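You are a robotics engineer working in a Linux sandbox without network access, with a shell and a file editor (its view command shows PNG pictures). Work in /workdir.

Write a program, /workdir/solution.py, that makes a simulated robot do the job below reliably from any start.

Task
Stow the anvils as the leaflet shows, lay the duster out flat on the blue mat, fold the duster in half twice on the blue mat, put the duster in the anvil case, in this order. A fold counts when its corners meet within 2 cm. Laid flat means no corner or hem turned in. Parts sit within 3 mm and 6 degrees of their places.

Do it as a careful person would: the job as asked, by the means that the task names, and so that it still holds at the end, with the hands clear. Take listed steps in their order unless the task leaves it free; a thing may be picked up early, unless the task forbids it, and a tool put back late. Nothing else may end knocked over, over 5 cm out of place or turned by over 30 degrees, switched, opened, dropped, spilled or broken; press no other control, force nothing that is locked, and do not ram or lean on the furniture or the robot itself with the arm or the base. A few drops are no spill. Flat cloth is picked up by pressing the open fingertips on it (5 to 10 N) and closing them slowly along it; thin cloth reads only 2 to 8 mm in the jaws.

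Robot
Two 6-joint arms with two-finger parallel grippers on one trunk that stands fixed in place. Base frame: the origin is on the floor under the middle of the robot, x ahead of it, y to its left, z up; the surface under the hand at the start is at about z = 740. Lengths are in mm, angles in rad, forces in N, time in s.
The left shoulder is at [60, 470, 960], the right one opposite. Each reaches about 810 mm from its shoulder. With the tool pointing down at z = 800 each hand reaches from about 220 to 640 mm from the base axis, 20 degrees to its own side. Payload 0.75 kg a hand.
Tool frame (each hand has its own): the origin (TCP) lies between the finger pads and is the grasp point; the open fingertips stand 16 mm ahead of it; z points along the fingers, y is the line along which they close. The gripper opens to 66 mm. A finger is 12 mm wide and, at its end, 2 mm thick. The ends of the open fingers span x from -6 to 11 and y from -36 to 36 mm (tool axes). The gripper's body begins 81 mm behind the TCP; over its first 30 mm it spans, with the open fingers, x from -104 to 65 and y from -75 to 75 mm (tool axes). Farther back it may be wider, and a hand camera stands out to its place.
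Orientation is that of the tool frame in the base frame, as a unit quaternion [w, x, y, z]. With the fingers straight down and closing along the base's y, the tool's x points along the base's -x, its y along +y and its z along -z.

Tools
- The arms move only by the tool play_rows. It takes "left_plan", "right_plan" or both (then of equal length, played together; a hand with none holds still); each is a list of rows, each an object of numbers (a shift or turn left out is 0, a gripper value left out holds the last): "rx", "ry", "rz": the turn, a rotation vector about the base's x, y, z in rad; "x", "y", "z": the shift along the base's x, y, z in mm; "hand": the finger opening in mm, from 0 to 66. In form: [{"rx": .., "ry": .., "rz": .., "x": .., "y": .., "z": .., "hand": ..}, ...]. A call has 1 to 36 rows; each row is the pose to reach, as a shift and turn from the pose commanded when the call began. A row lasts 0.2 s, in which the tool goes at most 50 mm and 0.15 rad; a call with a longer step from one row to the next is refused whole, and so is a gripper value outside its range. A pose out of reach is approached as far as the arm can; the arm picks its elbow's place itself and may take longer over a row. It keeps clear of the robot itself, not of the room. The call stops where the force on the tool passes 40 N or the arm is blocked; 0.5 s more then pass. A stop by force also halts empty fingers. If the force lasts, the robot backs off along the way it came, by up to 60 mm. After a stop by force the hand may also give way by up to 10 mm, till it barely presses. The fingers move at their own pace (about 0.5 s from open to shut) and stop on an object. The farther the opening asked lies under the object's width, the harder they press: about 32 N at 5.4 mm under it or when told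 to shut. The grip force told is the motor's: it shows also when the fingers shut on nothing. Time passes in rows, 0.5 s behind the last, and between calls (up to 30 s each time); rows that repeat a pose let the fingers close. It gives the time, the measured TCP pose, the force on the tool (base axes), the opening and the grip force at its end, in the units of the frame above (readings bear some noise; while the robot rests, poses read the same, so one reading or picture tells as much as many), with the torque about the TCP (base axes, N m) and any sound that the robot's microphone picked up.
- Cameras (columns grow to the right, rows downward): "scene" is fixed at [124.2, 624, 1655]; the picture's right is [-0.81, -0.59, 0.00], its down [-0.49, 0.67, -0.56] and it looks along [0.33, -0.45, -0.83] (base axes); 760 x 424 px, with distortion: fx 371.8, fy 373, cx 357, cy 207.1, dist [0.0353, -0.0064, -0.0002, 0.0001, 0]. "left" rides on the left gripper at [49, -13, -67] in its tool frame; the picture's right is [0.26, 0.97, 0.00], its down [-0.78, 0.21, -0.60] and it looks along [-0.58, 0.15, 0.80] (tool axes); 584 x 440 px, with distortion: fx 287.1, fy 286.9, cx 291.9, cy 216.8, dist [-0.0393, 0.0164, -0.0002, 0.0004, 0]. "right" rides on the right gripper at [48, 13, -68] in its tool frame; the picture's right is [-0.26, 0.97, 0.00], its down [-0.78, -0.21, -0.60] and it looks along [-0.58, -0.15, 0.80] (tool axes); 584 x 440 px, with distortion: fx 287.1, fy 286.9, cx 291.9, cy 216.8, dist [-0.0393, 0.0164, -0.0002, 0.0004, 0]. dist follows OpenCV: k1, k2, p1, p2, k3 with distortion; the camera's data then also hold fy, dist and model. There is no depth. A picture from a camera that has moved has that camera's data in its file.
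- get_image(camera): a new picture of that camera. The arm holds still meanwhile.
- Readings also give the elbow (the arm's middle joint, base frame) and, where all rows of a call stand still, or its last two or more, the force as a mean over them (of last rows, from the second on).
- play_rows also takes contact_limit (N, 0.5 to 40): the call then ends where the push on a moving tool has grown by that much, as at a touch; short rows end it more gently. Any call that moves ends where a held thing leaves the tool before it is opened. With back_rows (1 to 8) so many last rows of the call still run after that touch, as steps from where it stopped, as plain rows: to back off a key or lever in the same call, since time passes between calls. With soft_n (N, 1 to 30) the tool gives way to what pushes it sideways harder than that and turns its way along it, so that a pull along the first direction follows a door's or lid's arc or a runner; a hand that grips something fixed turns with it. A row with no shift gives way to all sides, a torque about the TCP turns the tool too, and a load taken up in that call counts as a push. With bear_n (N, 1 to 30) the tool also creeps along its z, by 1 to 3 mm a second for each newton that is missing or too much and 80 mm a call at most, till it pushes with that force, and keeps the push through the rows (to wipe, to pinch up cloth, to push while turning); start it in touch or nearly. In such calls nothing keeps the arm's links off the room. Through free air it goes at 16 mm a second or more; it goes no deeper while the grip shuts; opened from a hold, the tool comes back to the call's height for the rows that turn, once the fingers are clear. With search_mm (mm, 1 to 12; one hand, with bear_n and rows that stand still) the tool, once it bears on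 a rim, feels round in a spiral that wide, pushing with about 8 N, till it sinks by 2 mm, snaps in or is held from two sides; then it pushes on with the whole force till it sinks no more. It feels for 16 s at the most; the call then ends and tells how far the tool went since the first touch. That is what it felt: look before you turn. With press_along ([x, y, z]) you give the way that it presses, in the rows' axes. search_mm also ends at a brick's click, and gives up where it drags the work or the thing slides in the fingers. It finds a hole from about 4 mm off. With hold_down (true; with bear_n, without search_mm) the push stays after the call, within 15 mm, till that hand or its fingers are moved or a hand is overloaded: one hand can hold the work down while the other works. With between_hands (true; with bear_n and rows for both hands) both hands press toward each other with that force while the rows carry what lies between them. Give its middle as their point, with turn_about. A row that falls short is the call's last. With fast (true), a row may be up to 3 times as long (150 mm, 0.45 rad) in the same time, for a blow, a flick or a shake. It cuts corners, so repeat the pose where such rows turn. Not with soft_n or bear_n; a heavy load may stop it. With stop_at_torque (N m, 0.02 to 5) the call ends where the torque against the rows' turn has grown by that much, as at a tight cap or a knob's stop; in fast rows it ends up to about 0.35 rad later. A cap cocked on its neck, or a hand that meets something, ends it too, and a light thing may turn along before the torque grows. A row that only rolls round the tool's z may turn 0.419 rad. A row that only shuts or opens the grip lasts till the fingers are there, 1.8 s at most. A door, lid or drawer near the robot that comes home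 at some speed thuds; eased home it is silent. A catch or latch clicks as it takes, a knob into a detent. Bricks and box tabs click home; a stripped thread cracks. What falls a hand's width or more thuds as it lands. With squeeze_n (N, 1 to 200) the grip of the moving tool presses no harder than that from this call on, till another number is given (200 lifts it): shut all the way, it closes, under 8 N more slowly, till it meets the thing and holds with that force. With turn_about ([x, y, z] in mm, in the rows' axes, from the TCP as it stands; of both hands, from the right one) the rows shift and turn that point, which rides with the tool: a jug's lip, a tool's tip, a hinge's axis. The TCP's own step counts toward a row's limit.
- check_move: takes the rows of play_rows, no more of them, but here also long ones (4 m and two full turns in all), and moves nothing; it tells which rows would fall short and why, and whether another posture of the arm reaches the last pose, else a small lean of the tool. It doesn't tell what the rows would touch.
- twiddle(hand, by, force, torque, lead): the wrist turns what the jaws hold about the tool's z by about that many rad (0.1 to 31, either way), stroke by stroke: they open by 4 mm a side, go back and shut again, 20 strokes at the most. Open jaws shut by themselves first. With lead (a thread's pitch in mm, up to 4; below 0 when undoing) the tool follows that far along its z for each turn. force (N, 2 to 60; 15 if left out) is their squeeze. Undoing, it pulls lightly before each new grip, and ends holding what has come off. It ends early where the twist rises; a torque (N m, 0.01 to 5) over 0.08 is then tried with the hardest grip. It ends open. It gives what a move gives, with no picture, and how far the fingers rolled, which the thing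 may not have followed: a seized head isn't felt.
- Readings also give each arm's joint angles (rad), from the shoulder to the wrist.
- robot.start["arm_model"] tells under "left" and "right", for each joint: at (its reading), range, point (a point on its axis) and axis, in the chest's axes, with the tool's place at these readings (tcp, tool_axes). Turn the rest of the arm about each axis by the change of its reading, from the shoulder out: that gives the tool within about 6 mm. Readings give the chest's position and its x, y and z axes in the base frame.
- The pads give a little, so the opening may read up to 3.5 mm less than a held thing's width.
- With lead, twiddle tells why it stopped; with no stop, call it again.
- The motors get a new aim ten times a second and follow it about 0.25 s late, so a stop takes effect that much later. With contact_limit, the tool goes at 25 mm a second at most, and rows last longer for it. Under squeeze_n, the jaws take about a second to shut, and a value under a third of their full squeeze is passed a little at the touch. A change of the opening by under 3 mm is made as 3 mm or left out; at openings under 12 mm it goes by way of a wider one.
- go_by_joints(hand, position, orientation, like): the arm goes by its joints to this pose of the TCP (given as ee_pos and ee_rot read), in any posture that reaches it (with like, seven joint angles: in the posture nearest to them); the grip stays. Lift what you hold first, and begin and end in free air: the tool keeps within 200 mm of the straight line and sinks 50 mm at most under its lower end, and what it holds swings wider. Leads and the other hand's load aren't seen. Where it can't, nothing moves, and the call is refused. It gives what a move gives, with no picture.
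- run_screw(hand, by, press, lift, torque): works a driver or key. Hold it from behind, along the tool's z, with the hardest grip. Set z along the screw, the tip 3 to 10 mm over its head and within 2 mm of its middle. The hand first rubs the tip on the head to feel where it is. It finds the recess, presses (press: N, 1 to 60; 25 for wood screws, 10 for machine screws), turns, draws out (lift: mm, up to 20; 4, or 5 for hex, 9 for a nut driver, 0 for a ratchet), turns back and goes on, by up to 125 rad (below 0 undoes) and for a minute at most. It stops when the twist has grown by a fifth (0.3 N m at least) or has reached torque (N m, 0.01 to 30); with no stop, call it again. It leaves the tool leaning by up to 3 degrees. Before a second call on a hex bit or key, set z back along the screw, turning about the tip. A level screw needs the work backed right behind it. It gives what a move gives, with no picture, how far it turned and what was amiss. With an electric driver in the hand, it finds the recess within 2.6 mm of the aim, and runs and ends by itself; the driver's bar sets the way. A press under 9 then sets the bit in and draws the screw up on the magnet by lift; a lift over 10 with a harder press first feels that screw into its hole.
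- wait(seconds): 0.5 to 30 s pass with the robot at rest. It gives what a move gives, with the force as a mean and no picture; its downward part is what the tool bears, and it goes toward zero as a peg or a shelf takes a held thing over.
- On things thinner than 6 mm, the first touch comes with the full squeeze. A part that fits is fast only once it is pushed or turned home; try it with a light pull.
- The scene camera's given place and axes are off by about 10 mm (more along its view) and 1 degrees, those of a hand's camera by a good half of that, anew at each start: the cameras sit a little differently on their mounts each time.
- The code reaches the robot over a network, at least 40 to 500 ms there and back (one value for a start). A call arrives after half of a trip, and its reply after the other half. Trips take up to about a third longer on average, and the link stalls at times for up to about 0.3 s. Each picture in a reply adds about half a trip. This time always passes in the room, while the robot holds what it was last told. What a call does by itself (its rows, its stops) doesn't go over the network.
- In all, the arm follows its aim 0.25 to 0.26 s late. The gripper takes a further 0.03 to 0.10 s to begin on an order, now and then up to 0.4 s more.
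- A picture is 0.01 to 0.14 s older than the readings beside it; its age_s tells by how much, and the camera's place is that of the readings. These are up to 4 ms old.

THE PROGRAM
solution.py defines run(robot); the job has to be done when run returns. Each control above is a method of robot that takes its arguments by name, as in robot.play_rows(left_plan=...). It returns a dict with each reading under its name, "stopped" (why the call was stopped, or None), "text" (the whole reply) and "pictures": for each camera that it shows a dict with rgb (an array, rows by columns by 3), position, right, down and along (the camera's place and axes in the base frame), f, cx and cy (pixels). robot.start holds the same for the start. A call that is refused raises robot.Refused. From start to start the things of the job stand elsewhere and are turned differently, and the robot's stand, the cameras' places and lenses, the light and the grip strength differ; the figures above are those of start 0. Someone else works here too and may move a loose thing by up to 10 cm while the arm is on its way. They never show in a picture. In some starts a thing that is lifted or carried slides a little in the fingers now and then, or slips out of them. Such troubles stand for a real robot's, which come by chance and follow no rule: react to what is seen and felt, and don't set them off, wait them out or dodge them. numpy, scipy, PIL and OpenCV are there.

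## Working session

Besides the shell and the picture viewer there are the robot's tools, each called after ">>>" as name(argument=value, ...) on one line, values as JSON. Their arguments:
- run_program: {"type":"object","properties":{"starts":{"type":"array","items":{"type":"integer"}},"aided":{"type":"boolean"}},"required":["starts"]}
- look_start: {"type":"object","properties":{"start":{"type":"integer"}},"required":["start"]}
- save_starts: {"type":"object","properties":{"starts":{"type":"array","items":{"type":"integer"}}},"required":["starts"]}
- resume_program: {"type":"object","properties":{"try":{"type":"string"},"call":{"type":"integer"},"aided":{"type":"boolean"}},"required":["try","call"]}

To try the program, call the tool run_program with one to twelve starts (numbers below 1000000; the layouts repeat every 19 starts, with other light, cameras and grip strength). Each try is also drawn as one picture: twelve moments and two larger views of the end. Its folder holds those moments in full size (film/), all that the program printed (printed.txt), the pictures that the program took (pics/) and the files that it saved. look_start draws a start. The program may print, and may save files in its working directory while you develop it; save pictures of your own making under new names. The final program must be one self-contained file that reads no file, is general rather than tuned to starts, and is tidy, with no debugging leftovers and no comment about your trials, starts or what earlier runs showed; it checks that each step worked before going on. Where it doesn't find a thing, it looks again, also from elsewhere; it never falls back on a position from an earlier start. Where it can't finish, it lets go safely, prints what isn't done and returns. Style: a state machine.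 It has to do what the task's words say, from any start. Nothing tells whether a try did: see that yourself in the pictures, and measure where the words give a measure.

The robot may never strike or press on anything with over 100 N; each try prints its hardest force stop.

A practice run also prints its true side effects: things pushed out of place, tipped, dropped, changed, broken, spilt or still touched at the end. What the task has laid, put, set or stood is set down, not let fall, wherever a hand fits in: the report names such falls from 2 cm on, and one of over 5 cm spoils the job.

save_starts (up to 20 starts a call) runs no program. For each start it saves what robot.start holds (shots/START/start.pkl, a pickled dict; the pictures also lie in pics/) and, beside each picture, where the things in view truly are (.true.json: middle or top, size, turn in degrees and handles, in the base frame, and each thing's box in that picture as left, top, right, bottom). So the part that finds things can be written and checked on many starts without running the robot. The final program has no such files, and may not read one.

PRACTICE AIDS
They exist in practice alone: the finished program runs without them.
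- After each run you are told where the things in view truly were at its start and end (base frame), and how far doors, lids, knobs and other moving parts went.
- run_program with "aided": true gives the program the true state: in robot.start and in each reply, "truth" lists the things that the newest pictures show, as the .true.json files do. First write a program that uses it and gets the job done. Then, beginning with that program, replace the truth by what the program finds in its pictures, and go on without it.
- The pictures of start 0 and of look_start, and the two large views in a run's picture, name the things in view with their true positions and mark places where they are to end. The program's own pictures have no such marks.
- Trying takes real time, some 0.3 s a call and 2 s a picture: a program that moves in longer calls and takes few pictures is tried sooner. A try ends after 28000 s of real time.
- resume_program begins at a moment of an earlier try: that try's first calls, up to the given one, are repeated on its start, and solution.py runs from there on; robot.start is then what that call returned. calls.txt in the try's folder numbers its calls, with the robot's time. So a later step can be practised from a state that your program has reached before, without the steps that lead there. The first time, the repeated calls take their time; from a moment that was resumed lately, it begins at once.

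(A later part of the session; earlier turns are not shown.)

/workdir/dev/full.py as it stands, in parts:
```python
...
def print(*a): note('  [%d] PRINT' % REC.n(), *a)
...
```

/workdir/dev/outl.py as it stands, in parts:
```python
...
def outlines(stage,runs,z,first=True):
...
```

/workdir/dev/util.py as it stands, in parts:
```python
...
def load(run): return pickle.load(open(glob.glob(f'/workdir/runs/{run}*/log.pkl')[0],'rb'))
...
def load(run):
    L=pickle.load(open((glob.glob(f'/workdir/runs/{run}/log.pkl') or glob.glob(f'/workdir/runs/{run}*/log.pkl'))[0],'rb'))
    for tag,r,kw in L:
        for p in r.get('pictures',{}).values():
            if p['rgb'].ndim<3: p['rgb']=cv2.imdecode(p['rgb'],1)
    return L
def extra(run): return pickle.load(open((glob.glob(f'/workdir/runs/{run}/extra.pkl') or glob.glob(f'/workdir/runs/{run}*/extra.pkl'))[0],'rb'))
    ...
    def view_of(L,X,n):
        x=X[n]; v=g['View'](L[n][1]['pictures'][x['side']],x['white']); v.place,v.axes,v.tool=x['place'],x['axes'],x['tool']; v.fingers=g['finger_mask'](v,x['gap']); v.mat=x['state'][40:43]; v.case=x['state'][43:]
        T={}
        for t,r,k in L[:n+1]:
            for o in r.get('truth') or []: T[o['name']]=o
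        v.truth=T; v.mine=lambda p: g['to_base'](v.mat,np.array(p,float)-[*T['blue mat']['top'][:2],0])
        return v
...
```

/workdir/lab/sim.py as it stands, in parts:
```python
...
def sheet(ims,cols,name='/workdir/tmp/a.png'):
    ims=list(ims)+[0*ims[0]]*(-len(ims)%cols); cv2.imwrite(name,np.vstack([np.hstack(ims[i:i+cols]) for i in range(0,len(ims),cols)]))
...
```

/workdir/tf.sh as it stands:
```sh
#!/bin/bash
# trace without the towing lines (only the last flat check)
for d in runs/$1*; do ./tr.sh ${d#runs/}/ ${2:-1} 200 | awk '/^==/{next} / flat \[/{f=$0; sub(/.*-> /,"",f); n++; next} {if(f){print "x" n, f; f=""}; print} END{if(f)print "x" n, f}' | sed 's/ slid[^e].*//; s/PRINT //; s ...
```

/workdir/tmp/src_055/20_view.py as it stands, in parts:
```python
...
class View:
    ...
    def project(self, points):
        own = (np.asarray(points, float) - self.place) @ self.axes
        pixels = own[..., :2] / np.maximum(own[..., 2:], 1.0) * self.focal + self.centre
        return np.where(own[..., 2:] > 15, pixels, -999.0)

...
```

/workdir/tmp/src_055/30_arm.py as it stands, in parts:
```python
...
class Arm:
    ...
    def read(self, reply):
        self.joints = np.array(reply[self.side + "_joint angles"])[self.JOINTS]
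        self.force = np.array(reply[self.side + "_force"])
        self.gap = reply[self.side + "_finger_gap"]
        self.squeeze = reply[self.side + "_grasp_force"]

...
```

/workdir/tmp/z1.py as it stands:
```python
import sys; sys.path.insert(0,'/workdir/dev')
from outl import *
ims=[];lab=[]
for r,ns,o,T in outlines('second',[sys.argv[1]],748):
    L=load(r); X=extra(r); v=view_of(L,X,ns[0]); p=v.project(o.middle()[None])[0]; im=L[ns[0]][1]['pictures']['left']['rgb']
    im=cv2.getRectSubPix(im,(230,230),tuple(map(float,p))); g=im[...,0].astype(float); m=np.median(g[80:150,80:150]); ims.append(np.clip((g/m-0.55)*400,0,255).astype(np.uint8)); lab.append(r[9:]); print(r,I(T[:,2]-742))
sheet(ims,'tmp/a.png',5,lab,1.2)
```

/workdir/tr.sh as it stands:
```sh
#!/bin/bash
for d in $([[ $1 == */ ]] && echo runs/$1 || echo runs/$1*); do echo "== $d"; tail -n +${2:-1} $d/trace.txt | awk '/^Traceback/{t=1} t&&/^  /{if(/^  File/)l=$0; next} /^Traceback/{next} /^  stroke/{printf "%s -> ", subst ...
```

>>> run_program(starts=[3,22,41,60,10,29,48,67,12,31,50,69], aided=true)

```text
start 3: the program ran to its end; ended at 308 s after 158 calls; force stops 0; side effects: none; picture: runs/056_start3/film.png
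truly, at the start (base frame, mm): flat anvil middle [303.0, 350.0, 760.0], turned -96.0 degrees; vee anvil middle [337.0, 555.0, 763.0], turned -157.0 degrees; ball anvil middle [510.0, 568.0, 765.0], turned 74.0 degrees; spot anvil middle [321.0, 433.0, 767.0], turned -15.0 degrees; duster middle [546.0, -207.0, 741.0], its own corners [[472.0, -396.0, 723.0], [729.0, -286.0, 742.0], [618.0, -25.0, 743.0], [361.0, -139.0, 741.0]], 100% lying open; blue mat top [485.0, 75.0, 742.0], turned -90.0 degrees; anvil case top [488.0, 395.0, 748.0], turned -90.0 degrees; anvil case middle [525.0, 395.0, 760.0], turned -90.0 degrees
truly, at the end (base frame, mm): flat anvil middle [303.0, 350.0, 760.0], turned -96.0 degrees; vee anvil middle [337.0, 555.0, 763.0], turned -157.0 degrees; ball anvil middle [510.0, 568.0, 765.0], turned 74.0 degrees; spot anvil middle [321.0, 433.0, 767.0], turned -15.0 degrees; duster middle [483.0, 395.0, 754.0], its own corners [[552.0, 327.0, 760.0], [545.0, 328.0, 752.0], [545.0, 321.0, 749.0], [539.0, 338.0, 768.0]], 26% lying open; blue mat top [485.0, 75.0, 742.0], turned -90.0 degrees; anvil case top [488.0, 395.0, 748.0], turned -90.0 degrees; anvil case middle [525.0, 395.0, 760.0], turned -90.0 degrees

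start 22: the program ran to its end; ended at 161 s after 86 calls; force stops 0; side effects: none; picture: runs/056_start22/film.png
truly, at the start (base frame, mm): flat anvil middle [303.0, 350.0, 760.0], turned -96.0 degrees; vee anvil middle [337.0, 555.0, 763.0], turned -157.0 degrees; ball anvil middle [510.0, 568.0, 765.0], turned 74.0 degrees; spot anvil middle [321.0, 433.0, 767.0], turned -15.0 degrees; duster middle [546.0, -207.0, 741.0], its own corners [[472.0, -396.0, 723.0], [729.0, -286.0, 742.0], [618.0, -25.0, 743.0], [361.0, -139.0, 741.0]], 100% lying open; blue mat top [485.0, 75.0, 742.0], turned -90.0 degrees; anvil case top [488.0, 395.0, 748.0], turned -90.0 degrees; anvil case middle [525.0, 395.0, 760.0], turned -90.0 degrees
truly, at the end (base frame, mm): flat anvil middle [303.0, 350.0, 760.0], turned -96.0 degrees; vee anvil middle [337.0, 555.0, 763.0], turned -157.0 degrees; ball anvil middle [510.0, 568.0, 765.0], turned 74.0 degrees; spot anvil middle [321.0, 433.0, 767.0], turned -15.0 degrees; duster middle [413.0, 103.0, 743.0], its own corners [[267.0, -42.0, 741.0], [549.0, -43.0, 744.0], [551.0, 241.0, 743.0], [271.0, 240.0, 742.0]], 100% lying open; blue mat top [485.0, 75.0, 742.0], turned -90.0 degrees; anvil case top [488.0, 395.0, 748.0], turned -90.0 degrees; anvil case middle [525.0, 395.0, 760.0], turned -90.0 degrees

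start 41: the program ran to its end; ended at 210 s after 102 calls; force stops 0; side effects: none; picture: runs/056_start41/film.png
truly, at the start (base frame, mm): flat anvil middle [303.0, 350.0, 760.0], turned -96.0 degrees; vee anvil middle [337.0, 555.0, 763.0], turned -157.0 degrees; ball anvil middle [510.0, 568.0, 765.0], turned 74.0 degrees; spot anvil middle [321.0, 433.0, 767.0], turned -15.0 degrees; duster middle [546.0, -207.0, 741.0], its own corners [[472.0, -396.0, 723.0], [729.0, -286.0, 742.0], [618.0, -25.0, 743.0], [361.0, -139.0, 741.0]], 100% lying open; blue mat top [485.0, 75.0, 742.0], turned -90.0 degrees; anvil case top [488.0, 395.0, 748.0], turned -90.0 degrees; anvil case middle [525.0, 395.0, 760.0], turned -90.0 degrees
truly, at the end (base frame, mm): flat anvil middle [303.0, 350.0, 760.0], turned -96.0 degrees; vee anvil middle [337.0, 555.0, 763.0], turned -157.0 degrees; ball anvil middle [510.0, 568.0, 765.0], turned 74.0 degrees; spot anvil middle [321.0, 433.0, 767.0], turned -15.0 degrees; duster middle [447.0, 38.0, 744.0], its own corners [[301.0, -30.0, 743.0], [583.0, -30.0, 747.0], [583.0, -30.0, 744.0], [304.0, -20.0, 743.0]], 53% lying open; blue mat top [485.0, 75.0, 742.0], turned -90.0 degrees; anvil case top [488.0, 395.0, 748.0], turned -90.0 degrees
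ter * must be an iterable, not NoneType

start 60: the program ran to its end; ended at 187 s after 88 calls; force stops 0; side effects: none; picture: runs/056_start60/film.png
truly, at the start (base frame, mm): flat anvil middle [303.0, 350.0, 760.0], turned -96.0 degrees; vee anvil middle [337.0, 555.0, 763.0], turned -157.0 degrees; ball anvil middle [510.0, 568.0, 765.0], turned 74.0 degrees; spot anvil middle [321.0, 433.0, 767.0], turned -15.0 degrees; duster middle [546.0, -207.0, 741.0], its own corners [[472.0, -396.0, 723.0], [729.0, -286.0, 742.0], [618.0, -25.0, 743.0], [361.0, -139.0, 741.0]], 100% lying open; blue mat top [485.0, 75.0, 742.0], turned -90.0 degrees; anvil case top [488.0, 395.0, 748.0], turned -90.0 degrees; anvil case middle [525.0, 395.0, 760.0], turned -90.0 degrees
truly, at the end (base frame, mm): flat anvil middle [303.0, 350.0, 760.0], turned -96.0 degrees; vee anvil middle [337.0, 555.0, 763.0], turned -157.0 degrees; ball anvil middle [510.0, 568.0, 765.0], turned 74.0 degrees; spot anvil middle [321.0, 433.0, 767.0], turned -15.0 degrees; duster middle [448.0, 36.0, 744.0], its own corners [[304.0, -35.0, 744.0], [585.0, -28.0, 747.0], [587.0, -29.0, 744.0], [307.0, -26.0, 743.0]], 52% lying open; blue mat top [485.0, 75.0, 742.0], turned -90.0 degrees; anvil case top [488.0, 395.0, 748.0], turned -90.0 degrees
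ter * must be an iterable, not NoneType

start 10: the program ran to its end; ended at 307 s after 163 calls; force stops 0; side effects: none; picture: runs/056_start10/film.png
truly, at the start (base frame, mm): flat anvil middle [314.0, 291.0, 760.0], turned 90.0 degrees; vee anvil middle [487.0, 513.0, 763.0], turned -97.0 degrees; ball anvil middle [331.0, 349.0, 765.0], turned -163.0 degrees; spot anvil middle [402.0, 444.0, 767.0], turned 95.0 degrees; duster middle [520.0, -275.0, 741.0], its own corners [[395.0, -440.0, 741.0], [674.0, -402.0, 742.0], [641.0, -121.0, 743.0], [362.0, -158.0, 743.0]], 100% lying open; blue mat top [485.0, -25.0, 742.0], turned -90.0 degrees; anvil case top [488.0, 295.0, 748.0], turned -90.0 degrees; anvil case middle [525.0, 295.0, 760.0], turned -90.0 degrees
truly, at the end (base frame, mm): flat anvil middle [314.0, 291.0, 760.0], turned 90.0 degrees; vee anvil middle [487.0, 513.0, 763.0], turned -97.0 degrees; ball anvil middle [331.0, 349.0, 765.0], turned -163.0 degrees; spot anvil middle [402.0, 444.0, 767.0], turned 95.0 degrees; duster middle [471.0, 279.0, 753.0], its own corners [[539.0, 203.0, 754.0], [538.0, 206.0, 751.0], [528.0, 207.0, 749.0], [523.0, 219.0, 765.0]], 26% lying open; blue mat top [485.0, -25.0, 742.0], turned -90.0 degrees; anvil case top [488.0, 295.0, 748.0], turned -90.0 degrees; anvil case middle [525.0, 295.0, 760.0], turned -90.0 degrees

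start 29: the program ran to its end; ended at 166 s after 78 calls; force stops 0; side effects: none; picture: runs/056_start29/film.png
truly, at the start (base frame, mm): flat anvil middle [314.0, 291.0, 760.0], turned 90.0 degrees; vee anvil middle [487.0, 513.0, 763.0], turned -97.0 degrees; ball anvil middle [331.0, 349.0, 765.0], turned -163.0 degrees; spot anvil middle [402.0, 443.0, 767.0], turned 95.0 degrees; duster middle [520.0, -276.0, 741.0], its own corners [[395.0, -440.0, 741.0], [674.0, -403.0, 742.0], [641.0, -121.0, 743.0], [362.0, -158.0, 743.0]], 100% lying open; blue mat top [485.0, -25.0, 742.0], turned -90.0 degrees; anvil case top [488.0, 295.0, 748.0], turned -90.0 degrees; anvil case middle [525.0, 295.0, 760.0], turned -90.0 degrees
truly, at the end (base frame, mm): flat anvil middle [314.0, 291.0, 760.0], turned 90.0 degrees; vee anvil middle [487.0, 513.0, 763.0], turned -97.0 degrees; ball anvil middle [331.0, 349.0, 765.0], turned -163.0 degrees; spot anvil middle [402.0, 443.0, 767.0], turned 95.0 degrees; duster middle [447.0, -61.0, 744.0], its own corners [[302.0, -132.0, 744.0], [584.0, -128.0, 746.0], [587.0, -125.0, 744.0], [307.0, -124.0, 743.0]], 53% lying open; blue mat top [485.0, -25.0, 742.0], turned -90.0 degrees; anvil case top [488.0, 295.0, 748.0], turned -90.0 degrees; anvil case middle [525.0, 295.0, 760.0], turned -90.0 degrees
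ter * must be an iterable, not NoneType

start 48: the program ran to its end; ended at 309 s after 148 calls; force stops 0; side effects: none; picture: runs/056_start48/film.png
truly, at the start (base frame, mm): flat anvil middle [314.0, 291.0, 760.0], turned 90.0 degrees; vee anvil middle [487.0, 513.0, 763.0], turned -97.0 degrees; ball anvil middle [331.0, 349.0, 765.0], turned -163.0 degrees; spot anvil middle [402.0, 443.0, 767.0], turned 95.0 degrees; duster middle [520.0, -276.0, 741.0], its own corners [[395.0, -440.0, 741.0], [674.0, -403.0, 742.0], [641.0, -121.0, 743.0], [362.0, -158.0, 743.0]], 100% lying open; blue mat top [485.0, -25.0, 742.0], turned -90.0 degrees; anvil case top [488.0, 295.0, 748.0], turned -90.0 degrees; anvil case middle [525.0, 295.0, 760.0], turned -90.0 degrees
truly, at the end (base frame, mm): flat anvil middle [314.0, 291.0, 760.0], turned 90.0 degrees; vee anvil middle [487.0, 513.0, 763.0], turned -97.0 degrees; ball anvil middle [331.0, 349.0, 765.0], turned -163.0 degrees; spot anvil middle [402.0, 443.0, 767.0], turned 95.0 degrees; duster middle [481.0, 298.0, 755.0], its own corners [[545.0, 226.0, 756.0], [532.0, 223.0, 751.0], [543.0, 222.0, 750.0], [529.0, 233.0, 766.0]], 27% lying open; blue mat top [485.0, -25.0, 742.0], turned -90.0 degrees; anvil case top [488.0, 295.0, 748.0], turned -90.0 degrees; anvil case middle [525.0, 295.0, 760.0], turned -90.0 degrees

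start 67: the program ran to its end; ended at 150 s after 73 calls; force stops 0; side effects: none; picture: runs/056_start67/film.png
truly, at the start (base frame, mm): flat anvil middle [314.0, 291.0, 760.0], turned 90.0 degrees; vee anvil middle [487.0, 513.0, 763.0], turned -97.0 degrees; ball anvil middle [331.0, 349.0, 765.0], turned -163.0 degrees; spot anvil middle [402.0, 443.0, 767.0], turned 95.0 degrees; duster middle [520.0, -276.0, 741.0], its own corners [[395.0, -440.0, 741.0], [674.0, -403.0, 742.0], [641.0, -121.0, 743.0], [362.0, -158.0, 743.0]], 100% lying open; blue mat top [485.0, -25.0, 742.0], turned -90.0 degrees; anvil case top [488.0, 295.0, 748.0], turned -90.0 degrees; anvil case middle [525.0, 295.0, 760.0], turned -90.0 degrees
truly, at the end (base frame, mm): flat anvil middle [314.0, 291.0, 760.0], turned 90.0 degrees; ball anvil middle [331.0, 349.0, 765.0], turned -163.0 degrees; spot anvil middle [402.0, 443.0, 767.0], turned 95.0 degrees; duster middle [446.0, -65.0, 744.0], its own corners [[301.0, -134.0, 745.0], [583.0, -132.0, 746.0], [585.0, -129.0, 744.0], [305.0, -125.0, 743.0]], 53% lying open; blue mat top [485.0, -25.0, 742.0], turned -90.0 degrees; anvil case top [488.0, 295.0, 748.0], turned -90.0 degrees; anvil case middle [525.0, 295.0, 760.0], turned -90.0 degrees
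ter * must be an iterable, not NoneType

start 12: the program ran to its end; ended at 319 s after 149 calls; force stops 0; side effects: none; picture: runs/056_start12/film.png
truly, at the start (base frame, mm): flat anvil middle [311.0, 203.0, 760.0], turned -113.0 degrees; vee anvil middle [361.0, 377.0, 763.0], turned -47.0 degrees; ball anvil middle [484.0, 415.0, 765.0], turned 87.0 degrees; spot anvil middle [315.0, 99.0, 767.0], turned -71.0 degrees; duster middle [481.0, -409.0, 741.0], its own corners [[334.0, -554.0, 741.0], [616.0, -556.0, 742.0], [623.0, -273.0, 743.0], [341.0, -270.0, 743.0]], 100% lying open; blue mat top [485.0, -125.0, 742.0], turned -90.0 degrees; anvil case top [488.0, 195.0, 748.0], turned -90.0 degrees; anvil case middle [525.0, 195.0, 760.0], turned -90.0 degrees
truly, at the end (base frame, mm): flat anvil middle [311.0, 203.0, 760.0], turned -113.0 degrees; vee anvil middle [361.0, 377.0, 763.0], turned -47.0 degrees; ball anvil middle [484.0, 415.0, 765.0], turned 87.0 degrees; spot anvil middle [315.0, 99.0, 767.0], turned -71.0 degrees; duster middle [473.0, 178.0, 753.0], its own corners [[554.0, 112.0, 753.0], [538.0, 116.0, 751.0], [532.0, 115.0, 749.0], [536.0, 115.0, 765.0]], 27% lying open; blue mat top [485.0, -125.0, 742.0], turned -90.0 degrees; anvil case top [488.0, 195.0, 748.0], turned -90.0 degrees; anvil case middle [525.0, 195.0, 760.0], turned -90.0 degrees

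start 31: the program ran to its end; ended at 164 s after 76 calls; force stops 0; side effects: none; picture: runs/056_start31/film.png
truly, at the start (base frame, mm): flat anvil middle [311.0, 203.0, 760.0], turned -113.0 degrees; vee anvil middle [361.0, 377.0, 763.0], turned -47.0 degrees; ball anvil middle [484.0, 415.0, 765.0], turned 87.0 degrees; spot anvil middle [315.0, 99.0, 767.0], turned -71.0 degrees; duster middle [481.0, -409.0, 741.0], its own corners [[334.0, -554.0, 741.0], [616.0, -556.0, 742.0], [623.0, -273.0, 743.0], [341.0, -270.0, 743.0]], 100% lying open; blue mat top [485.0, -125.0, 742.0], turned -90.0 degrees; anvil case top [488.0, 195.0, 748.0], turned -90.0 degrees; anvil case middle [525.0, 195.0, 760.0], turned -90.0 degrees
truly, at the end (base frame, mm): flat anvil middle [311.0, 203.0, 760.0], turned -113.0 degrees; vee anvil middle [361.0, 377.0, 763.0], turned -47.0 degrees; ball anvil middle [484.0, 415.0, 765.0], turned 87.0 degrees; spot anvil middle [315.0, 99.0, 767.0], turned -71.0 degrees; duster middle [418.0, -81.0, 743.0], its own corners [[269.0, -222.0, 741.0], [550.0, -231.0, 744.0], [560.0, 52.0, 743.0], [280.0, 60.0, 743.0]], 100% lying open; blue mat top [485.0, -125.0, 742.0], turned -90.0 degrees; anvil case top [488.0, 195.0, 748.0], turned -90.0 degrees; anvil case middle [525.0, 195.0, 760.0], turned -90.0 degrees

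start 50: the program ran to its end; ended at 163 s after 73 calls; force stops 0; side effects: none; picture: runs/056_start50/film.png
truly, at the start (base frame, mm): flat anvil middle [311.0, 203.0, 760.0], turned -113.0 degrees; vee anvil middle [361.0, 377.0, 763.0], turned -47.0 degrees; ball anvil middle [484.0, 415.0, 765.0], turned 87.0 degrees; spot anvil middle [315.0, 99.0, 767.0], turned -71.0 degrees; duster middle [481.0, -409.0, 741.0], its own corners [[334.0, -554.0, 741.0], [616.0, -556.0, 742.0], [623.0, -273.0, 743.0], [341.0, -270.0, 743.0]], 100% lying open; blue mat top [485.0, -125.0, 742.0], turned -90.0 degrees; anvil case top [488.0, 195.0, 748.0], turned -90.0 degrees; anvil case middle [525.0, 195.0, 760.0], turned -90.0 degrees
truly, at the end (base frame, mm): flat anvil middle [311.0, 203.0, 760.0], turned -113.0 degrees; vee anvil middle [361.0, 377.0, 763.0], turned -47.0 degrees; ball anvil middle [484.0, 415.0, 765.0], turned 87.0 degrees; spot anvil middle [315.0, 99.0, 767.0], turned -71.0 degrees; duster middle [430.0, -110.0, 743.0], its own corners [[280.0, -251.0, 743.0], [561.0, -258.0, 744.0], [575.0, 23.0, 743.0], [295.0, 32.0, 743.0]], 100% lying open; blue mat top [485.0, -125.0, 742.0], turned -90.0 degrees; anvil case top [488.0, 195.0, 748.0], turned -90.0 degrees; anvil case middle [525.0, 195.0, 760.0], turned -90.0 degrees

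start 69: the program ran to its end; ended at 247 s after 124 calls; force stops 0; side effects: none; picture: runs/056_start69/film.png
truly, at the start (base frame, mm): flat anvil middle [311.0, 203.0, 760.0], turned -113.0 degrees; vee anvil middle [361.0, 377.0, 763.0], turned -47.0 degrees; ball anvil middle [484.0, 415.0, 765.0], turned 87.0 degrees; spot anvil middle [315.0, 99.0, 767.0], turned -71.0 degrees; duster middle [481.0, -409.0, 741.0], its own corners [[334.0, -554.0, 741.0], [616.0, -556.0, 742.0], [623.0, -273.0, 743.0], [341.0, -270.0, 743.0]], 100% lying open; blue mat top [485.0, -125.0, 742.0], turned -90.0 degrees; anvil case top [488.0, 195.0, 748.0], turned -90.0 degrees; anvil case middle [525.0, 195.0, 760.0], turned -90.0 degrees
truly, at the end (base frame, mm): flat anvil middle [311.0, 203.0, 760.0], turned -113.0 degrees; vee anvil middle [361.0, 377.0, 763.0], turned -47.0 degrees; ball anvil middle [484.0, 415.0, 765.0], turned 87.0 degrees; spot anvil middle [315.0, 99.0, 767.0], turned -71.0 degrees; duster middle [474.0, 185.0, 753.0], its own corners [[534.0, 111.0, 757.0], [544.0, 113.0, 752.0], [540.0, 114.0, 749.0], [520.0, 119.0, 765.0]], 27% lying open; blue mat top [485.0, -125.0, 742.0], turned -90.0 degrees; anvil case top [488.0, 195.0, 748.0], turned -90.0 degrees; anvil case middle [525.0, 195.0, 760.0], turned -90.0 degrees
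```

```bash
cd /workdir; ./tf.sh 056 1 150; python tmp/z1.py 056 >/dev/null
```

```text
layout 10 shut=5 past=-17
x5 49 flat [398 395] 76.5 [433 -64] -1 t0 
 [56] play_rows ['left hand out of reach,approached as far as the arm can: row 13 (row 13: the arm would meet the other arm; short by 4.0 mm and 0.0 r
 [56] Hitch in fold_once: a move fell short
56 let_go check_flat
x6 56 flat [398 397] 76.5 [434 -65] -1 t0 
 EMPTY 67 right
79 first 37.9 D-A [-9 -5] C-B [-8 -19] 
 slide [-1 13]
87 first 37.2 D-A [1 -9] C-B [0 -5] 
 flip 5.2/0 4.2/21 DA-R [-5 -23 5] [0 -14 -5] CB-R [43 -18] [46 -13]
 freed CDA-B [-3 -5 2] [-5 -3 12] [-31 2 18] MAX 36
125 second 19.0 [517 -50] 2 [-8 -8 1] [-9 -6 7] [-27 1 16] t19 MAX 31 
 slide [14 -3]
136 second 19.1 [527 -50] 6 [10 -8 2] [9 -7 8] [-12 -4 18] t19 MAX 27 
 hangs 3.2 max 24
158 stowed 19.2 [470 282] -6 [10 -1 2] [11 -4 5] [-5 12 16] t31 MAX 25 
layout 12 shut=0 past=4
x3 29 flat [399 398] 76.7 [417 -117] -2 t0 
l [122 122] 40@53 -> [37] CLOSE {'left case': 8}
x4 38 flat [402 392] 76.4 [433 -100] -1 t2 
l [122 121] 20@54 -> [47] CLOSE {'left case': 8}
x5 48 flat [401 392] 76.1 [443 -89] 1 t2 
l [-121 123] 27@135 -> 53 smooth_duster check_flat
x7 68 flat [398 396] 76.6 [439 -83] 2 t0 
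85 first 37.6 D-A [-6 -5] C-B [-4 -10] 
 slide [5 0]
93 first 37.5 D-A [0 -11] C-B [1 -5] 
 [112] CLOSE {'left case': 3}
 flip 3.4/6 3.2/22 DA-R [3 -21 21] [-1 -12 -4] CB-R [26 -20] [24 -14]
 [116] CLOSE {'left case': 0}
 freed CDA-B [1 -6 1] [14 -7 0] [-10 1 18] MAX 31
 [121] CLOSE {'left case': 5}
 [122] CLOSE {'left case': 0}
 [123] CLOSE {'left case': 7}
123 second 18.8 [544 -61] 3 [1 -7 1] [13 -10 0] [3 -2 17] t21 MAX 21 
 hangs 3.0 max 22
144 stowed 19.8 [483 185] 4 [6 1 2] [22 -3 4] [4 0 16] t26 MAX 23 
layout 3 shut=0 past=4
x7 73 flat [401 392] 76.0 [429 77] -1 t2 
l [-121 123] 27@134 -> 77 smooth_duster check_flat
x8 81 flat [399 396] 76.8 [409 99] -0 t0 
layout 10 shut=0 past=4
x5 49 flat [399 396] 76.6 [437 -68] -0 t0 
 [58] play_rows ['left hand out of reach,approached as far as the arm can: row 13 (row 13: the arm would meet the other arm; short by 5.0 mm and 0.0 r
 [58] Hitch in fold_once: a move fell short
58 let_go check_flat
x6 58 flat [399 397] 76.8 [438 -68] -0 t0 
75 first 38.1 D-A [-5 -8] C-B [-3 -3] 
 File "solution.py",line 1928,in square
TypeError: <run_path>._slide2() argument after * must be an iterable,not NoneType

layout 3 shut=5 past=-17
x5 51 flat [399 396] 76.3 [435 65] -0 t0 
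69 first 38.0 D-A [-7 -10] C-B [-5 -10] 
 slide [4 0]
79 first 37.7 D-A [-2 -15] C-B [-1 -10] 
 [96] Hitch in fold_twice: stopped in row 3 (left hand): the held thing left the tool; the commanded pose is now the measured one
96 let_go check_first
101 first 36.6 D-A [-7 -14] C-B [-1 -9] 
 flip 5.2/2 9.4/29 DA-R [3 -18 11] [-4 -7 -6] CB-R [40 -22] [41 -14]
 freed CDA-B [-1 -8 2] [2 -8 13] [-24 6 22] MAX 34
136 second 18.9 [523 37] 1 [-1 -8 2] [2 -8 11] [-9 7 18] t19 MAX 23 
 hangs 3.1 max 22
155 stowed 19.6 [484 394] -1 [0 7 3] [7 6 11] [-6 17 19] t30 MAX 26 
layout 12 shut=0 past=4
x3 29 flat [398 395] 76.5 [422 -113] -2 t0 
l [122 121] 30@63 -> [39] CLOSE {'left case': 8}
x5 50 flat [402 392] 75.9 [441 -92] 1 t3 
l [-121 123] 27@135 -> 55 smooth_duster check_flat
x7 71 flat [399 397] 76.6 [422 -78] -2 t0 
layout 3 shut=5 past=4
x6 64 flat [400 392] 75.9 [429 74] -0 t3 
l [-120 123] 28@134 -> 68 smooth_duster check_flat
x8 83 flat [396 395] 76.1 [427 72] -1 t0 
99 first 37.9 D-A [-3 -10] C-B [0 0] 
 File "solution.py",line 1928,in square
TypeError: <run_path>._slide2() argument after * must be an iterable,not NoneType

layout 10 shut=0 past=-17
x6 61 flat [397 395] 76.3 [442 -65] -1 t0 
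 [67] play_rows ['left hand out of reach,approached as far as the arm can: row 13 (row 13: the arm would meet the other arm; short by 11.0 mm and 0.01
 [67] Hitch in fold_once: a move fell short
67 let_go check_flat
x7 67 flat [397 395] 76.2 [442 -65] -1 t0 
86 first 38.1 D-A [-13 9] C-B [-12 -5] 
 slide [11 0]
94 first 37.4 D-A [-1 -7] C-B [-0 1] 
 flip 2.9/32 3.8/32 DA-R [-2 -19 -2] [1 -13 -5] CB-R [36 -29] [52 -20]
 freed CDA-B [-15 -9 1] [-12 -0 11] [-29 14 18] MAX 37
124 second 18.4 [515 -62] -1 [-15 -8 0] [-5 -0 6] [-17 6 15] t30 MAX 23 
 hangs 4.2 max 24
144 stowed 19.4 [479 302] -4 [-11 1 1] [2 4 6] [-14 11 16] t36 MAX 24 
layout 12 shut=5 past=4
x3 27 flat [398 398] 75.8 [423 -114] -0 t0 
l [122 122] 30@53 -> [36] CLOSE {'left case': 8}
x4 37 flat [402 395] 76.7 [426 -110] 1 t2 
l [122 122] 30@54 -> [46] CLOSE {'left case': 8}
x5 47 flat [403 393] 76.6 [427 -109] 0 t2 
l [122 122] 30@54 -> [56] CLOSE {'left case': 6}
x6 57 flat [402 393] 76.4 [433 -103] -0 t2 
l [121 122] 20@54 -> [66] CLOSE {'left case': 6}
x7 67 flat [402 392] 76.3 [433 -103] -0 t2 
layout 3 shut=5 past=-17
x7 68 flat [401 392] 76.2 [430 76] -0 t2 
85 first 38.0 D-A [-3 -9] C-B [-2 1] 
 File "solution.py",line 1928,in square
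TypeError: <run_path>._slide2() argument after * must be an iterable,not NoneType

layout 10 shut=0 past=-17
x5 49 flat [397 397] 76.2 [445 -65] 3 t0 
70 first 37.9 D-A [-4 -9] C-B [-2 -3] 
 File "solution.py",line 1928,in square
TypeError: <run_path>._slide2() argument after * must be an iterable,not NoneType

layout 12 shut=0 past=-17
x3 29 flat [398 396] 76.5 [424 -115] -1 t0 
l [122 122] 40@52 -> [38] CLOSE {'left case': 5}
x4 39 flat [400 393] 76.1 [447 -90] 0 t2 
57 first 38.0 D-A [-5 -8] C-B [-5 -7] 
 slide [4 0]
66 first 37.8 D-A [-1 -12] C-B [-2 -6] 
 flip 2.8/23 4.5/23 DA-R [-5 -25 12] [-2 -14 -4] CB-R [46 -24] [48 -18]
 [91] CLOSE {'left case': 6}
 freed CDA-B [-1 -6 2] [-10 -5 7] [-32 7 18] MAX 37
 [97] CLOSE {'left case': 3}
98 second 18.8 [528 -66] 1 [-2 -6 2] [-12 -8 4] [-21 5 15] t19 MAX 26 
 hangs 2.8 max 32
119 stowed 19.6 [479 194] -3 [4 -1 3] [-6 -3 8] [-20 5 16] t28 MAX 28 
```

View /workdir/tmp/a.png

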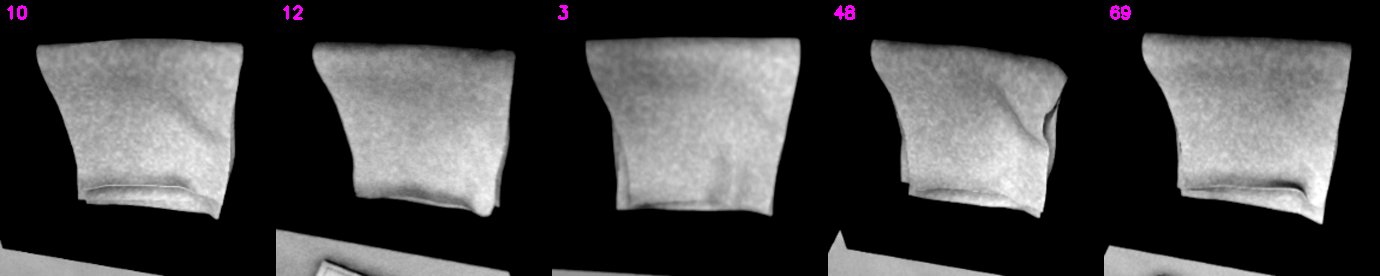

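```bash
cd /workdir && cat show.py; cat > tmp/z3.py <<'E'
import sys; sys.path.insert(0,'/workdir/dev')
from outl import *
ims=[];lab=[]
for r,ns,o,T in outlines('second',[sys.argv[1]],748):
    L=load(r); X=extra(r)
    a=[n for n in range(ns[0]-9,ns[0]) if n in X and X[n]['side']=='right'][-1]
    b=[n for n in range(ns[-1]+1,len(L)) if n in X and X[n]['side']=='left' and 45<X[n]['gap']<55][0]
    for n,s in ((a,'right'),(b,'left')):
        im=L[n][1]['pictures'][s]['rgb']; ims.append(im[60:400,60:520]); lab.append(r[9:]+' %d'%n)
sheet(ims[:8],'tmp/a.png',4,lab,0.95)
E
python tmp/z3.py 056
```

```text
import sys; sys.path.insert(0,'/workdir/dev')
from util import *
# show.py scale cols run[:from[:to[:cam]]] ...
ims=[];lab=[]
for a in sys.argv[3:]:
    a=a.split(':'); L=load(a[0])
    if len(a)>1 and ',' in a[1]: sel=[int(x) for x in a[1].split(',') if x]
    else: sel=range(int(a[1]) if len(a)>1 else 1,min(len(L),int(a[2])+1 if len(a)>2 else 9999))
    for n in sel:
        for c,p in L[n][1].get('pictures',{}).items():
            if len(a)>3 and c!=a[3]: continue
            im=p['rgb']
            if c=='scene':
                X=np.array([450,0,800])-p['position']; u=p['cx']+p['f']*(X@p['right'])/(X@p['along']); v=p['cy']+p['f']*(X@p['down'])/(X@p['along']); s=p['f']/(X@p['along'])*1.6
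                im=cv2.warpAffine(im,np.array([[s,0,u-292*s],[0,s,v-220*s]]),(584,440),flags=cv2.WARP_INVERSE_MAP|cv2.INTER_CUBIC)
            ims.append(im); lab.append(f"{a[0].split('start')[-1]}:{n}{c[0]}")
sheet(ims,'/workdir/tmp/a.png',int(sys.argv[2]),lab,float(sys.argv[1]))Traceback (most recent call last):
  File "/workdir/tmp/z3.py", line 6, in <module>
    a=[n for n in range(ns[0]-9,ns[0]) if n in X and X[n]['side']=='right'][-1]
      ~~~~~~~~~~~~~~~~~~~~~~~~~~~~~~~~~~~~~~~~~~~~~~~~~~~~~~~~~~~~~~~~~~~~~^^^^
IndexError: list index out of range
```

View /workdir/tmp/a.png

```text
The path /workdir/tmp/a.png does not exist. Please provide a valid path.
```

```bash
cd /workdir && sed -i 's/ns\[0\]-9/ns[0]-19/' tmp/z3.py; python tmp/z3.py 056
```

```text
(no output)
```

View /workdir/tmp/a.png

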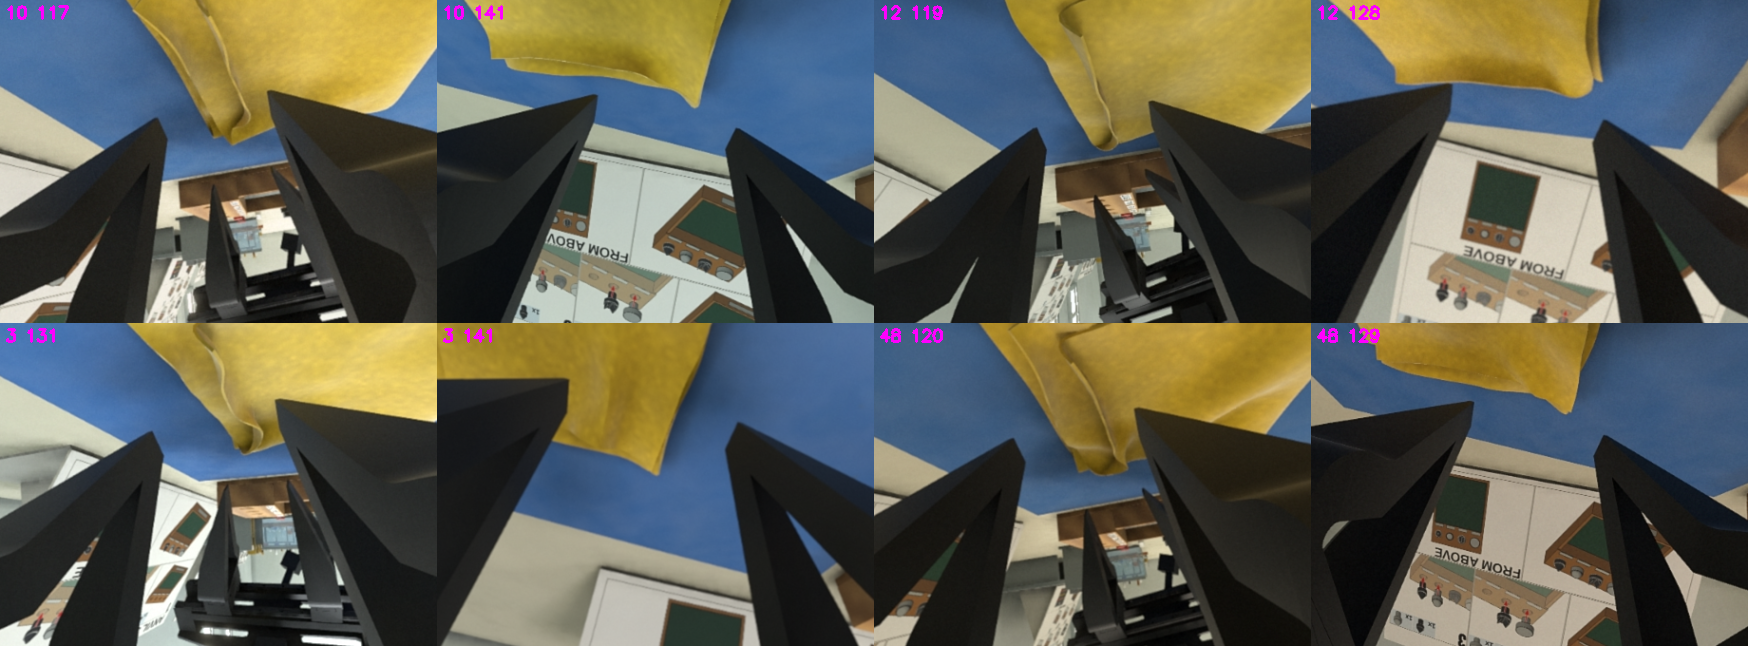

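```bash
cd /workdir && grep -h -A1 "lift_corner" runs/0[45]*/trace.txt | grep flat | cut -c1-90 | head -12; grep -l lift_corner runs/0[45]*/trace.txt | tr '\n' ' '; cat > tmp/z4.py <<'E'
import sys; sys.path.insert(0,'/workdir/dev')
from outl import *
import re
ims=[];lab=[]
def crop(L,X,n,P,tag):
    v=view_of(L,X,n); p=v.project(np.array(P)[None])[0]; im=L[n][1]['pictures'][X[n]['side']]['rgb']
    ims.append(cv2.resize(cv2.getRectSubPix(im,(190,190),tuple(map(float,p))),None,fx=2,fy=2,interpolation=cv2.INTER_CUBIC)); lab.append(tag)
def dus(L,n): return [t for t in L[n][1]['truth'] if t['name']=='duster'][0]
for f in sorted(glob.glob('runs/0[45]*/trace.txt'))[::-1]:
    m=re.search(r'(\d+) lift_corner',open(f).read())
    if m and len(ims)<4:
        r=f.split('/')[1]; L=load(r); X=extra(r); ns=[n for n in range(int(m[1]),len(L)) if n in X]; ns=[n for n in ns if n>int(m[1])+5]
        if not ns: continue
        n=ns[0]; d=dus(L,n); print(r,d['own_corners'][3],d['top_z']); crop(L,X,n,d['own_corners'][3],r)
r='056_start3'; L=load(r); X=extra(r); n=[n for n in range(101,120) if n in X][0]; d=dus(L,n); print(d['own_corners'],d['top_z']); crop(L,X,n,np.array(d['own_corners'][3])+[20,60,0],'regrip')
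for r in ('056_start3','056_start12','056_start69'):
    L=load(r); X=extra(r); n=[n for n in range(len(L)) if n in X][-1]; crop(L,X,n,dus(L,n)['centre'],'tray')
sheet(ims,'tmp/a.png',4,lab,1)
E
python tmp/z4.py
```

```text
14 lift_corner check_flat
25 flat [259. 265. 264. 284.] [388. 369.] 67.7 [ 516. -306.] 23 top 23 
14 lift_corner check_flat
23 flat [226. 277. 282. 287.] [399. 357.] 73.5 [ 461. -300.] -30 top 5 
14 lift_corners check_flat
31 flat [390. 382.] 70.2 [ 447. -271.] -4 t15 
14 lift_corners check_flat
22 flat [400. 365.] 74.6 [ 448. -308.] -21 t4 
14 lift_corners check_flat
22 flat [393. 363.] 72.7 [ 445. -308.] -22 t5 
14 lift_corners check_flat
21 flat [400. 363.] 74.0 [ 446. -308.] -23 t4 
runs/043_start1/trace.txt runs/043_start17/trace.txt runs/044_start1/trace.txt runs/048_start17/trace.txt runs/049_start17/trace.txt runs/050_start17/trace.txt runs/052_start1/trace.txt runs/052_start17/trace.txt runs/052_start20/trace.txt runs/052_start36/trace.txt runs/052_start39/trace.txt runs/052_start58/trace.txt 052_start58 [312.0, -160.0, 743.0] 757.0
052_start39 [300.0, -150.0, 743.0] 756.0
052_start36 [373.0, -159.0, 743.0] 759.0
052_start20 [302.0, -150.0, 752.0] 759.0
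[[318.0, -34.0, 757.0], [590.0, -28.0, 745.0], [591.0, -19.0, 744.0], [325.0, -20.0, 743.0]] 763.0
```

View /workdir/tmp/a.png

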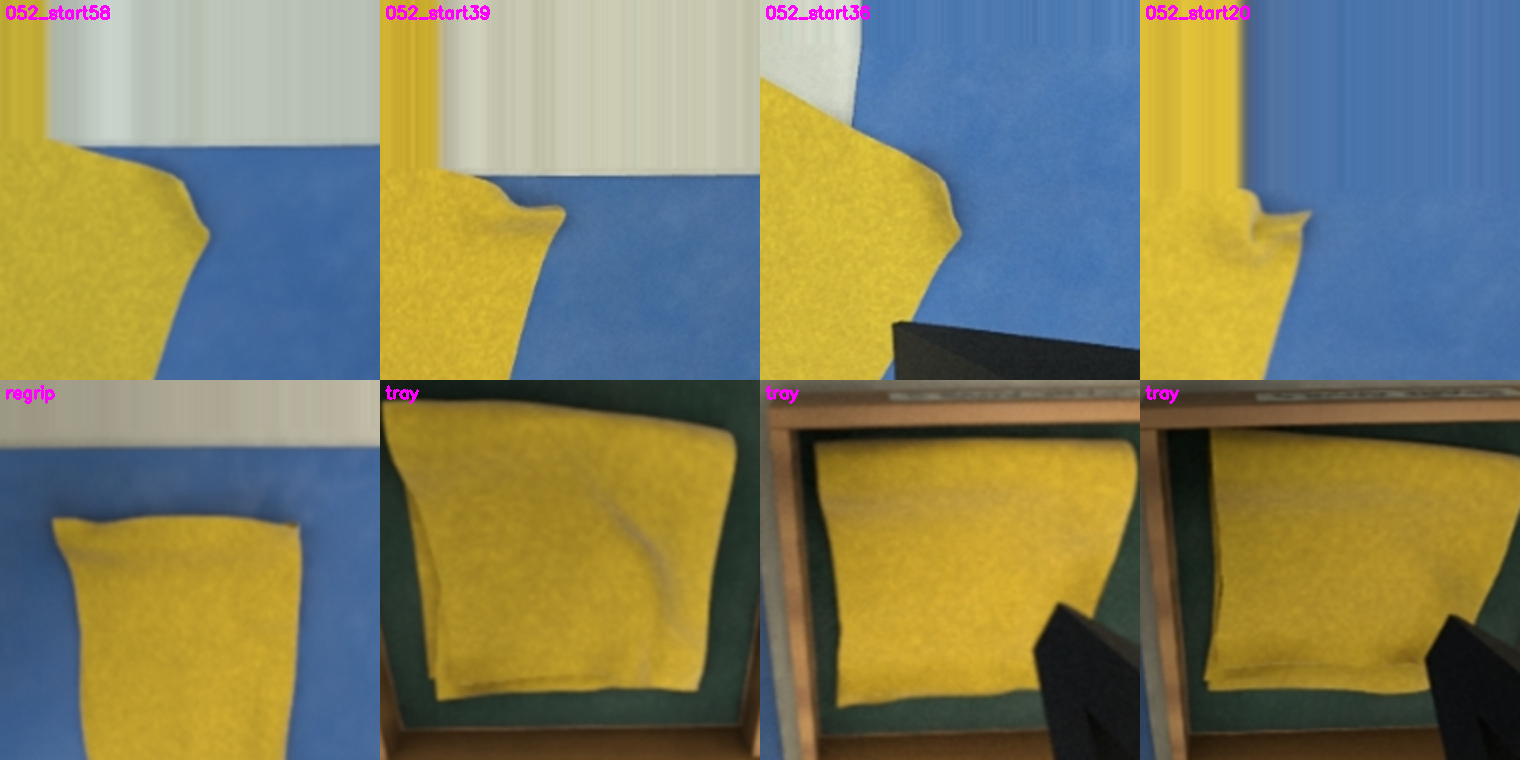

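```bash
cd /workdir && cat > tmp/z5.py <<'E'
import sys; sys.path.insert(0,'/workdir/dev')
from util import *
for r in sys.argv[2:]:
    L=pickle.load(open(f'/workdir/runs/{r}/log.pkl','rb')); out=[]; t=0; last=None
    for n,(k,rr,kw) in enumerate(L):
        t=rr.get('clock',t)
        for d in rr.get('truth') or []:
            if d['name']=='duster':
                C=np.array(d['own_corners'])
                if sys.argv[1]=='a' and n>14 and np.ptp(C[:,1])>200: s='%d/%d'%(C[3,2]-743,d['top_z']-744)
                elif sys.argv[1]=='b' and np.ptp(C[:,0])<60: s='%d,%d'%tuple((C[3]-C[2])[[0,2]])
                else: continue
                if s!=last: out.append('%ds:%s'%(t,s))
                last=s
    print(r,*out,'end',t)
E
python tmp/z5.py a 052_start{58,39,36,20,17,1}; python tmp/z5.py b 056_start{10,12,3,48,69} 055_start{0,10,12,16,18,22,3,41}; ./tr.sh 052_start20/ 1 90 | head -14
```

```text
052_start58 28s:-2/1 32s:-3/1 34s:-3/6 37s:30/46 40s:0/14 42s:0/13 59s:0/14 62s:0/15 86s:0/8 106s:0/12 111s:0/11 113s:0/9 133s:0/10 136s:0/9 138s:0/8 158s:-1/8 160s:-1/7 163s:0/8 165s:0/7 206s:0/6 269s:0/7 272s:0/9 290s:0/10 294s:-1/9 296s:-2/6 315s:0/6 end 349.0
052_start39 22s:-2/1 27s:-2/10 29s:37/49 32s:4/16 33s:0/12 53s:0/7 89s:0/6 90s:0/7 136s:1/3 140s:0/4 163s:0/2 166s:0/1 167s:0/4 185s:0/5 203s:0/2 206s:0/0 208s:0/4 230s:0/5 235s:1/12 238s:0/53 end 329.5
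052_start36 22s:1/1 25s:-1/1 26s:-1/0 27s:-2/1 29s:-2/9 30s:-2/12 32s:-2/1 34s:-2/12 35s:-2/16 37s:-2/1 39s:-2/13 40s:-2/16 41s:-2/17 43s:0/1 51s:-2/1 52s:-3/1 58s:-3/6 61s:32/46 64s:1/15 65s:0/15 86s:0/9 126s:0/14 129s:0/15 131s:0/9 150s:0/10 153s:0/11 154s:0/9 173s:0/10 177s:0/9 260s:0/10 262s:0/9 279s:0/10 322s:0/11 end 325.5
052_start20 26s:-2/1 28s:-2/9 30s:38/46 34s:5/15 35s:9/15 54s:6/11 73s:2/7 76s:-1/2 77s:-2/5 100s:1/6 119s:2/7 132s:2/4 134s:1/6 149s:0/3 151s:-2/1 153s:-2/5 169s:-1/6 171s:-1/5 187s:2/7 189s:1/7 261s:0/3 263s:-1/1 265s:0/5 282s:0/6 285s:1/8 287s:1/9 end 291.2
052_start17 25s:1/1 28s:-1/0 30s:-3/1 32s:-3/17 36s:-3/13 37s:-3/19 41s:-3/15 42s:-3/20 45s:-3/21 47s:1/3 57s:-2/1 61s:-3/4 63s:31/44 66s:0/12 67s:0/15 90s:0/10 92s:0/9 108s:0/8 111s:0/10 115s:0/8 116s:0/7 137s:-1/7 140s:0/4 142s:0/7 163s:-1/7 167s:-1/4 169s:0/6 190s:-1/6 194s:0/9 214s:0/8 220s:1/8 264s:1/9 287s:3/9 306s:0/8 308s:0/9 323s:0/10 324s:-1/9 327s:0/13 329s:0/10 348s:0/8 end 353.2
052_start1 22s:-2/1 27s:-2/10 29s:37/49 32s:4/16 33s:0/12 52s:0/7 69s:2/4 71s:0/1 73s:0/4 87s:0/3 88s:0/4 106s:0/5 120s:0/2 122s:0/5 136s:0/3 137s:-2/1 139s:-2/3 159s:0/4 216s:0/13 219s:0/52 end 311.8
056_start10 222s:-46,13 224s:-31,18 232s:-32,18 233s:-33,18 236s:-28,16 238s:-27,16 257s:-27,14 259s:-17,16 260s:-10,18 262s:-12,18 281s:-13,18 282s:-14,18 283s:-18,18 285s:-21,17 292s:-11,16 295s:-6,17 297s:-5,16 end 307.0
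056_start12 256s:-25,10 259s:-12,19 261s:-10,18 266s:-9,17 269s:2,16 271s:3,17 291s:-8,16 296s:-7,16 302s:0,14 306s:4,16 end 319.0
056_start3 251s:-45,9 254s:-25,23 255s:-24,22 259s:-24,23 263s:-9,17 265s:-9,18 280s:-10,18 285s:-11,18 295s:-8,19 299s:-7,19 300s:-6,19 end 307.7
056_start48 249s:-51,5 252s:-30,18 253s:-29,18 258s:-28,17 261s:-17,14 264s:-17,15 281s:-17,14 283s:-17,13 284s:-18,14 286s:-19,14 287s:-19,15 295s:-16,17 298s:-14,15 300s:-14,16 end 308.7
056_start69 188s:-50,9 191s:-32,18 197s:-31,18 200s:-23,15 202s:-21,15 221s:-23,15 222s:-24,15 223s:-30,16 225s:-37,16 231s:-27,14 235s:-20,16 end 246.9
055_start0 275s:-30,10 275s:-31,10 277s:-8,23 279s:-4,19 292s:-4,18 299s:-5,18 307s:3,17 310s:8,17 311s:9,16 end 320.4
055_start10 216s:-30,7 218s:-16,19 234s:-15,19 235s:-16,19 236s:-15,19 238s:-17,18 241s:-21,18 250s:-26,16 253s:-21,17 255s:-20,17 end 264.8
055_start12 251s:-29,9 254s:-4,28 256s:10,17 279s:8,16 280s:-1,16 281s:-2,16 289s:3,17 293s:9,19 294s:10,19 end 302.4
055_start16 230s:-28,11 231s:-6,19 233s:-5,19 251s:-6,19 252s:-5,19 253s:-6,19 254s:-5,19 262s:-4,16 265s:2,20 end 276.1
055_start18 303s:-30,7 303s:-30,6 305s:-7,18 307s:-9,17 323s:-9,18 335s:0,18 338s:11,18 end 349.2
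055_start22 202s:-29,9 202s:-29,8 203s:-10,17 223s:-11,17 224s:-10,18 225s:-8,18 233s:-7,25 236s:-6,19 end 245.0
055_start3 218s:-29,15 218s:-29,14 218s:-29,15 220s:-4,13 223s:-4,12 241s:-4,13 243s:-4,12 245s:-2,11 246s:-2,10 253s:-1,16 257s:2,8 end 266.1
055_start41 212s:-33,3 212s:-34,3 215s:-19,19 217s:-16,18 232s:-15,17 236s:-14,17 238s:-15,17 239s:-16,17 239s:-15,17 246s:-16,21 246s:-16,22 249s:-14,18 251s:-12,18 end 258.2
== runs/052_start20/
layout 1 lshift=3 perp=1
9 flat [350 358] 61.4 [492 -353] 1 t1 
12 lift_corner check_flat
21 flat [384 377] 74.4 [409 -311] -12 t15 
r [121 121] 30@57 c49 -> 30 flat [397 387] 75.7 [431 -295] -9 t11 
l [-117 123] 39@128 c49 -> 34 smooth_duster check_flat
39 flat [390 394] 76.1 [406 -263] -8 t5 
r [121 122] 10@64 c91 -> 52 flat [397 393] 76.2 [413 -257] -8 t6 
r [36 122] 10@83 c47 -> 60 flat [398 390] 75.8 [420 -243] -8 t7 
r [-122 122] 20@175 c31 -> 68 flat [398 393] 76.5 [417 -241] -5 t6 
r [-122 121] 10@176 c32 -> 77 flat [399 394] 76.7 [408 -235] -2 t5 
r [36 122] 10@88 c32 -> 86 flat [398 388] 75.6 [415 -221] -2 t5 
90 smooth_duster tow_duster
```

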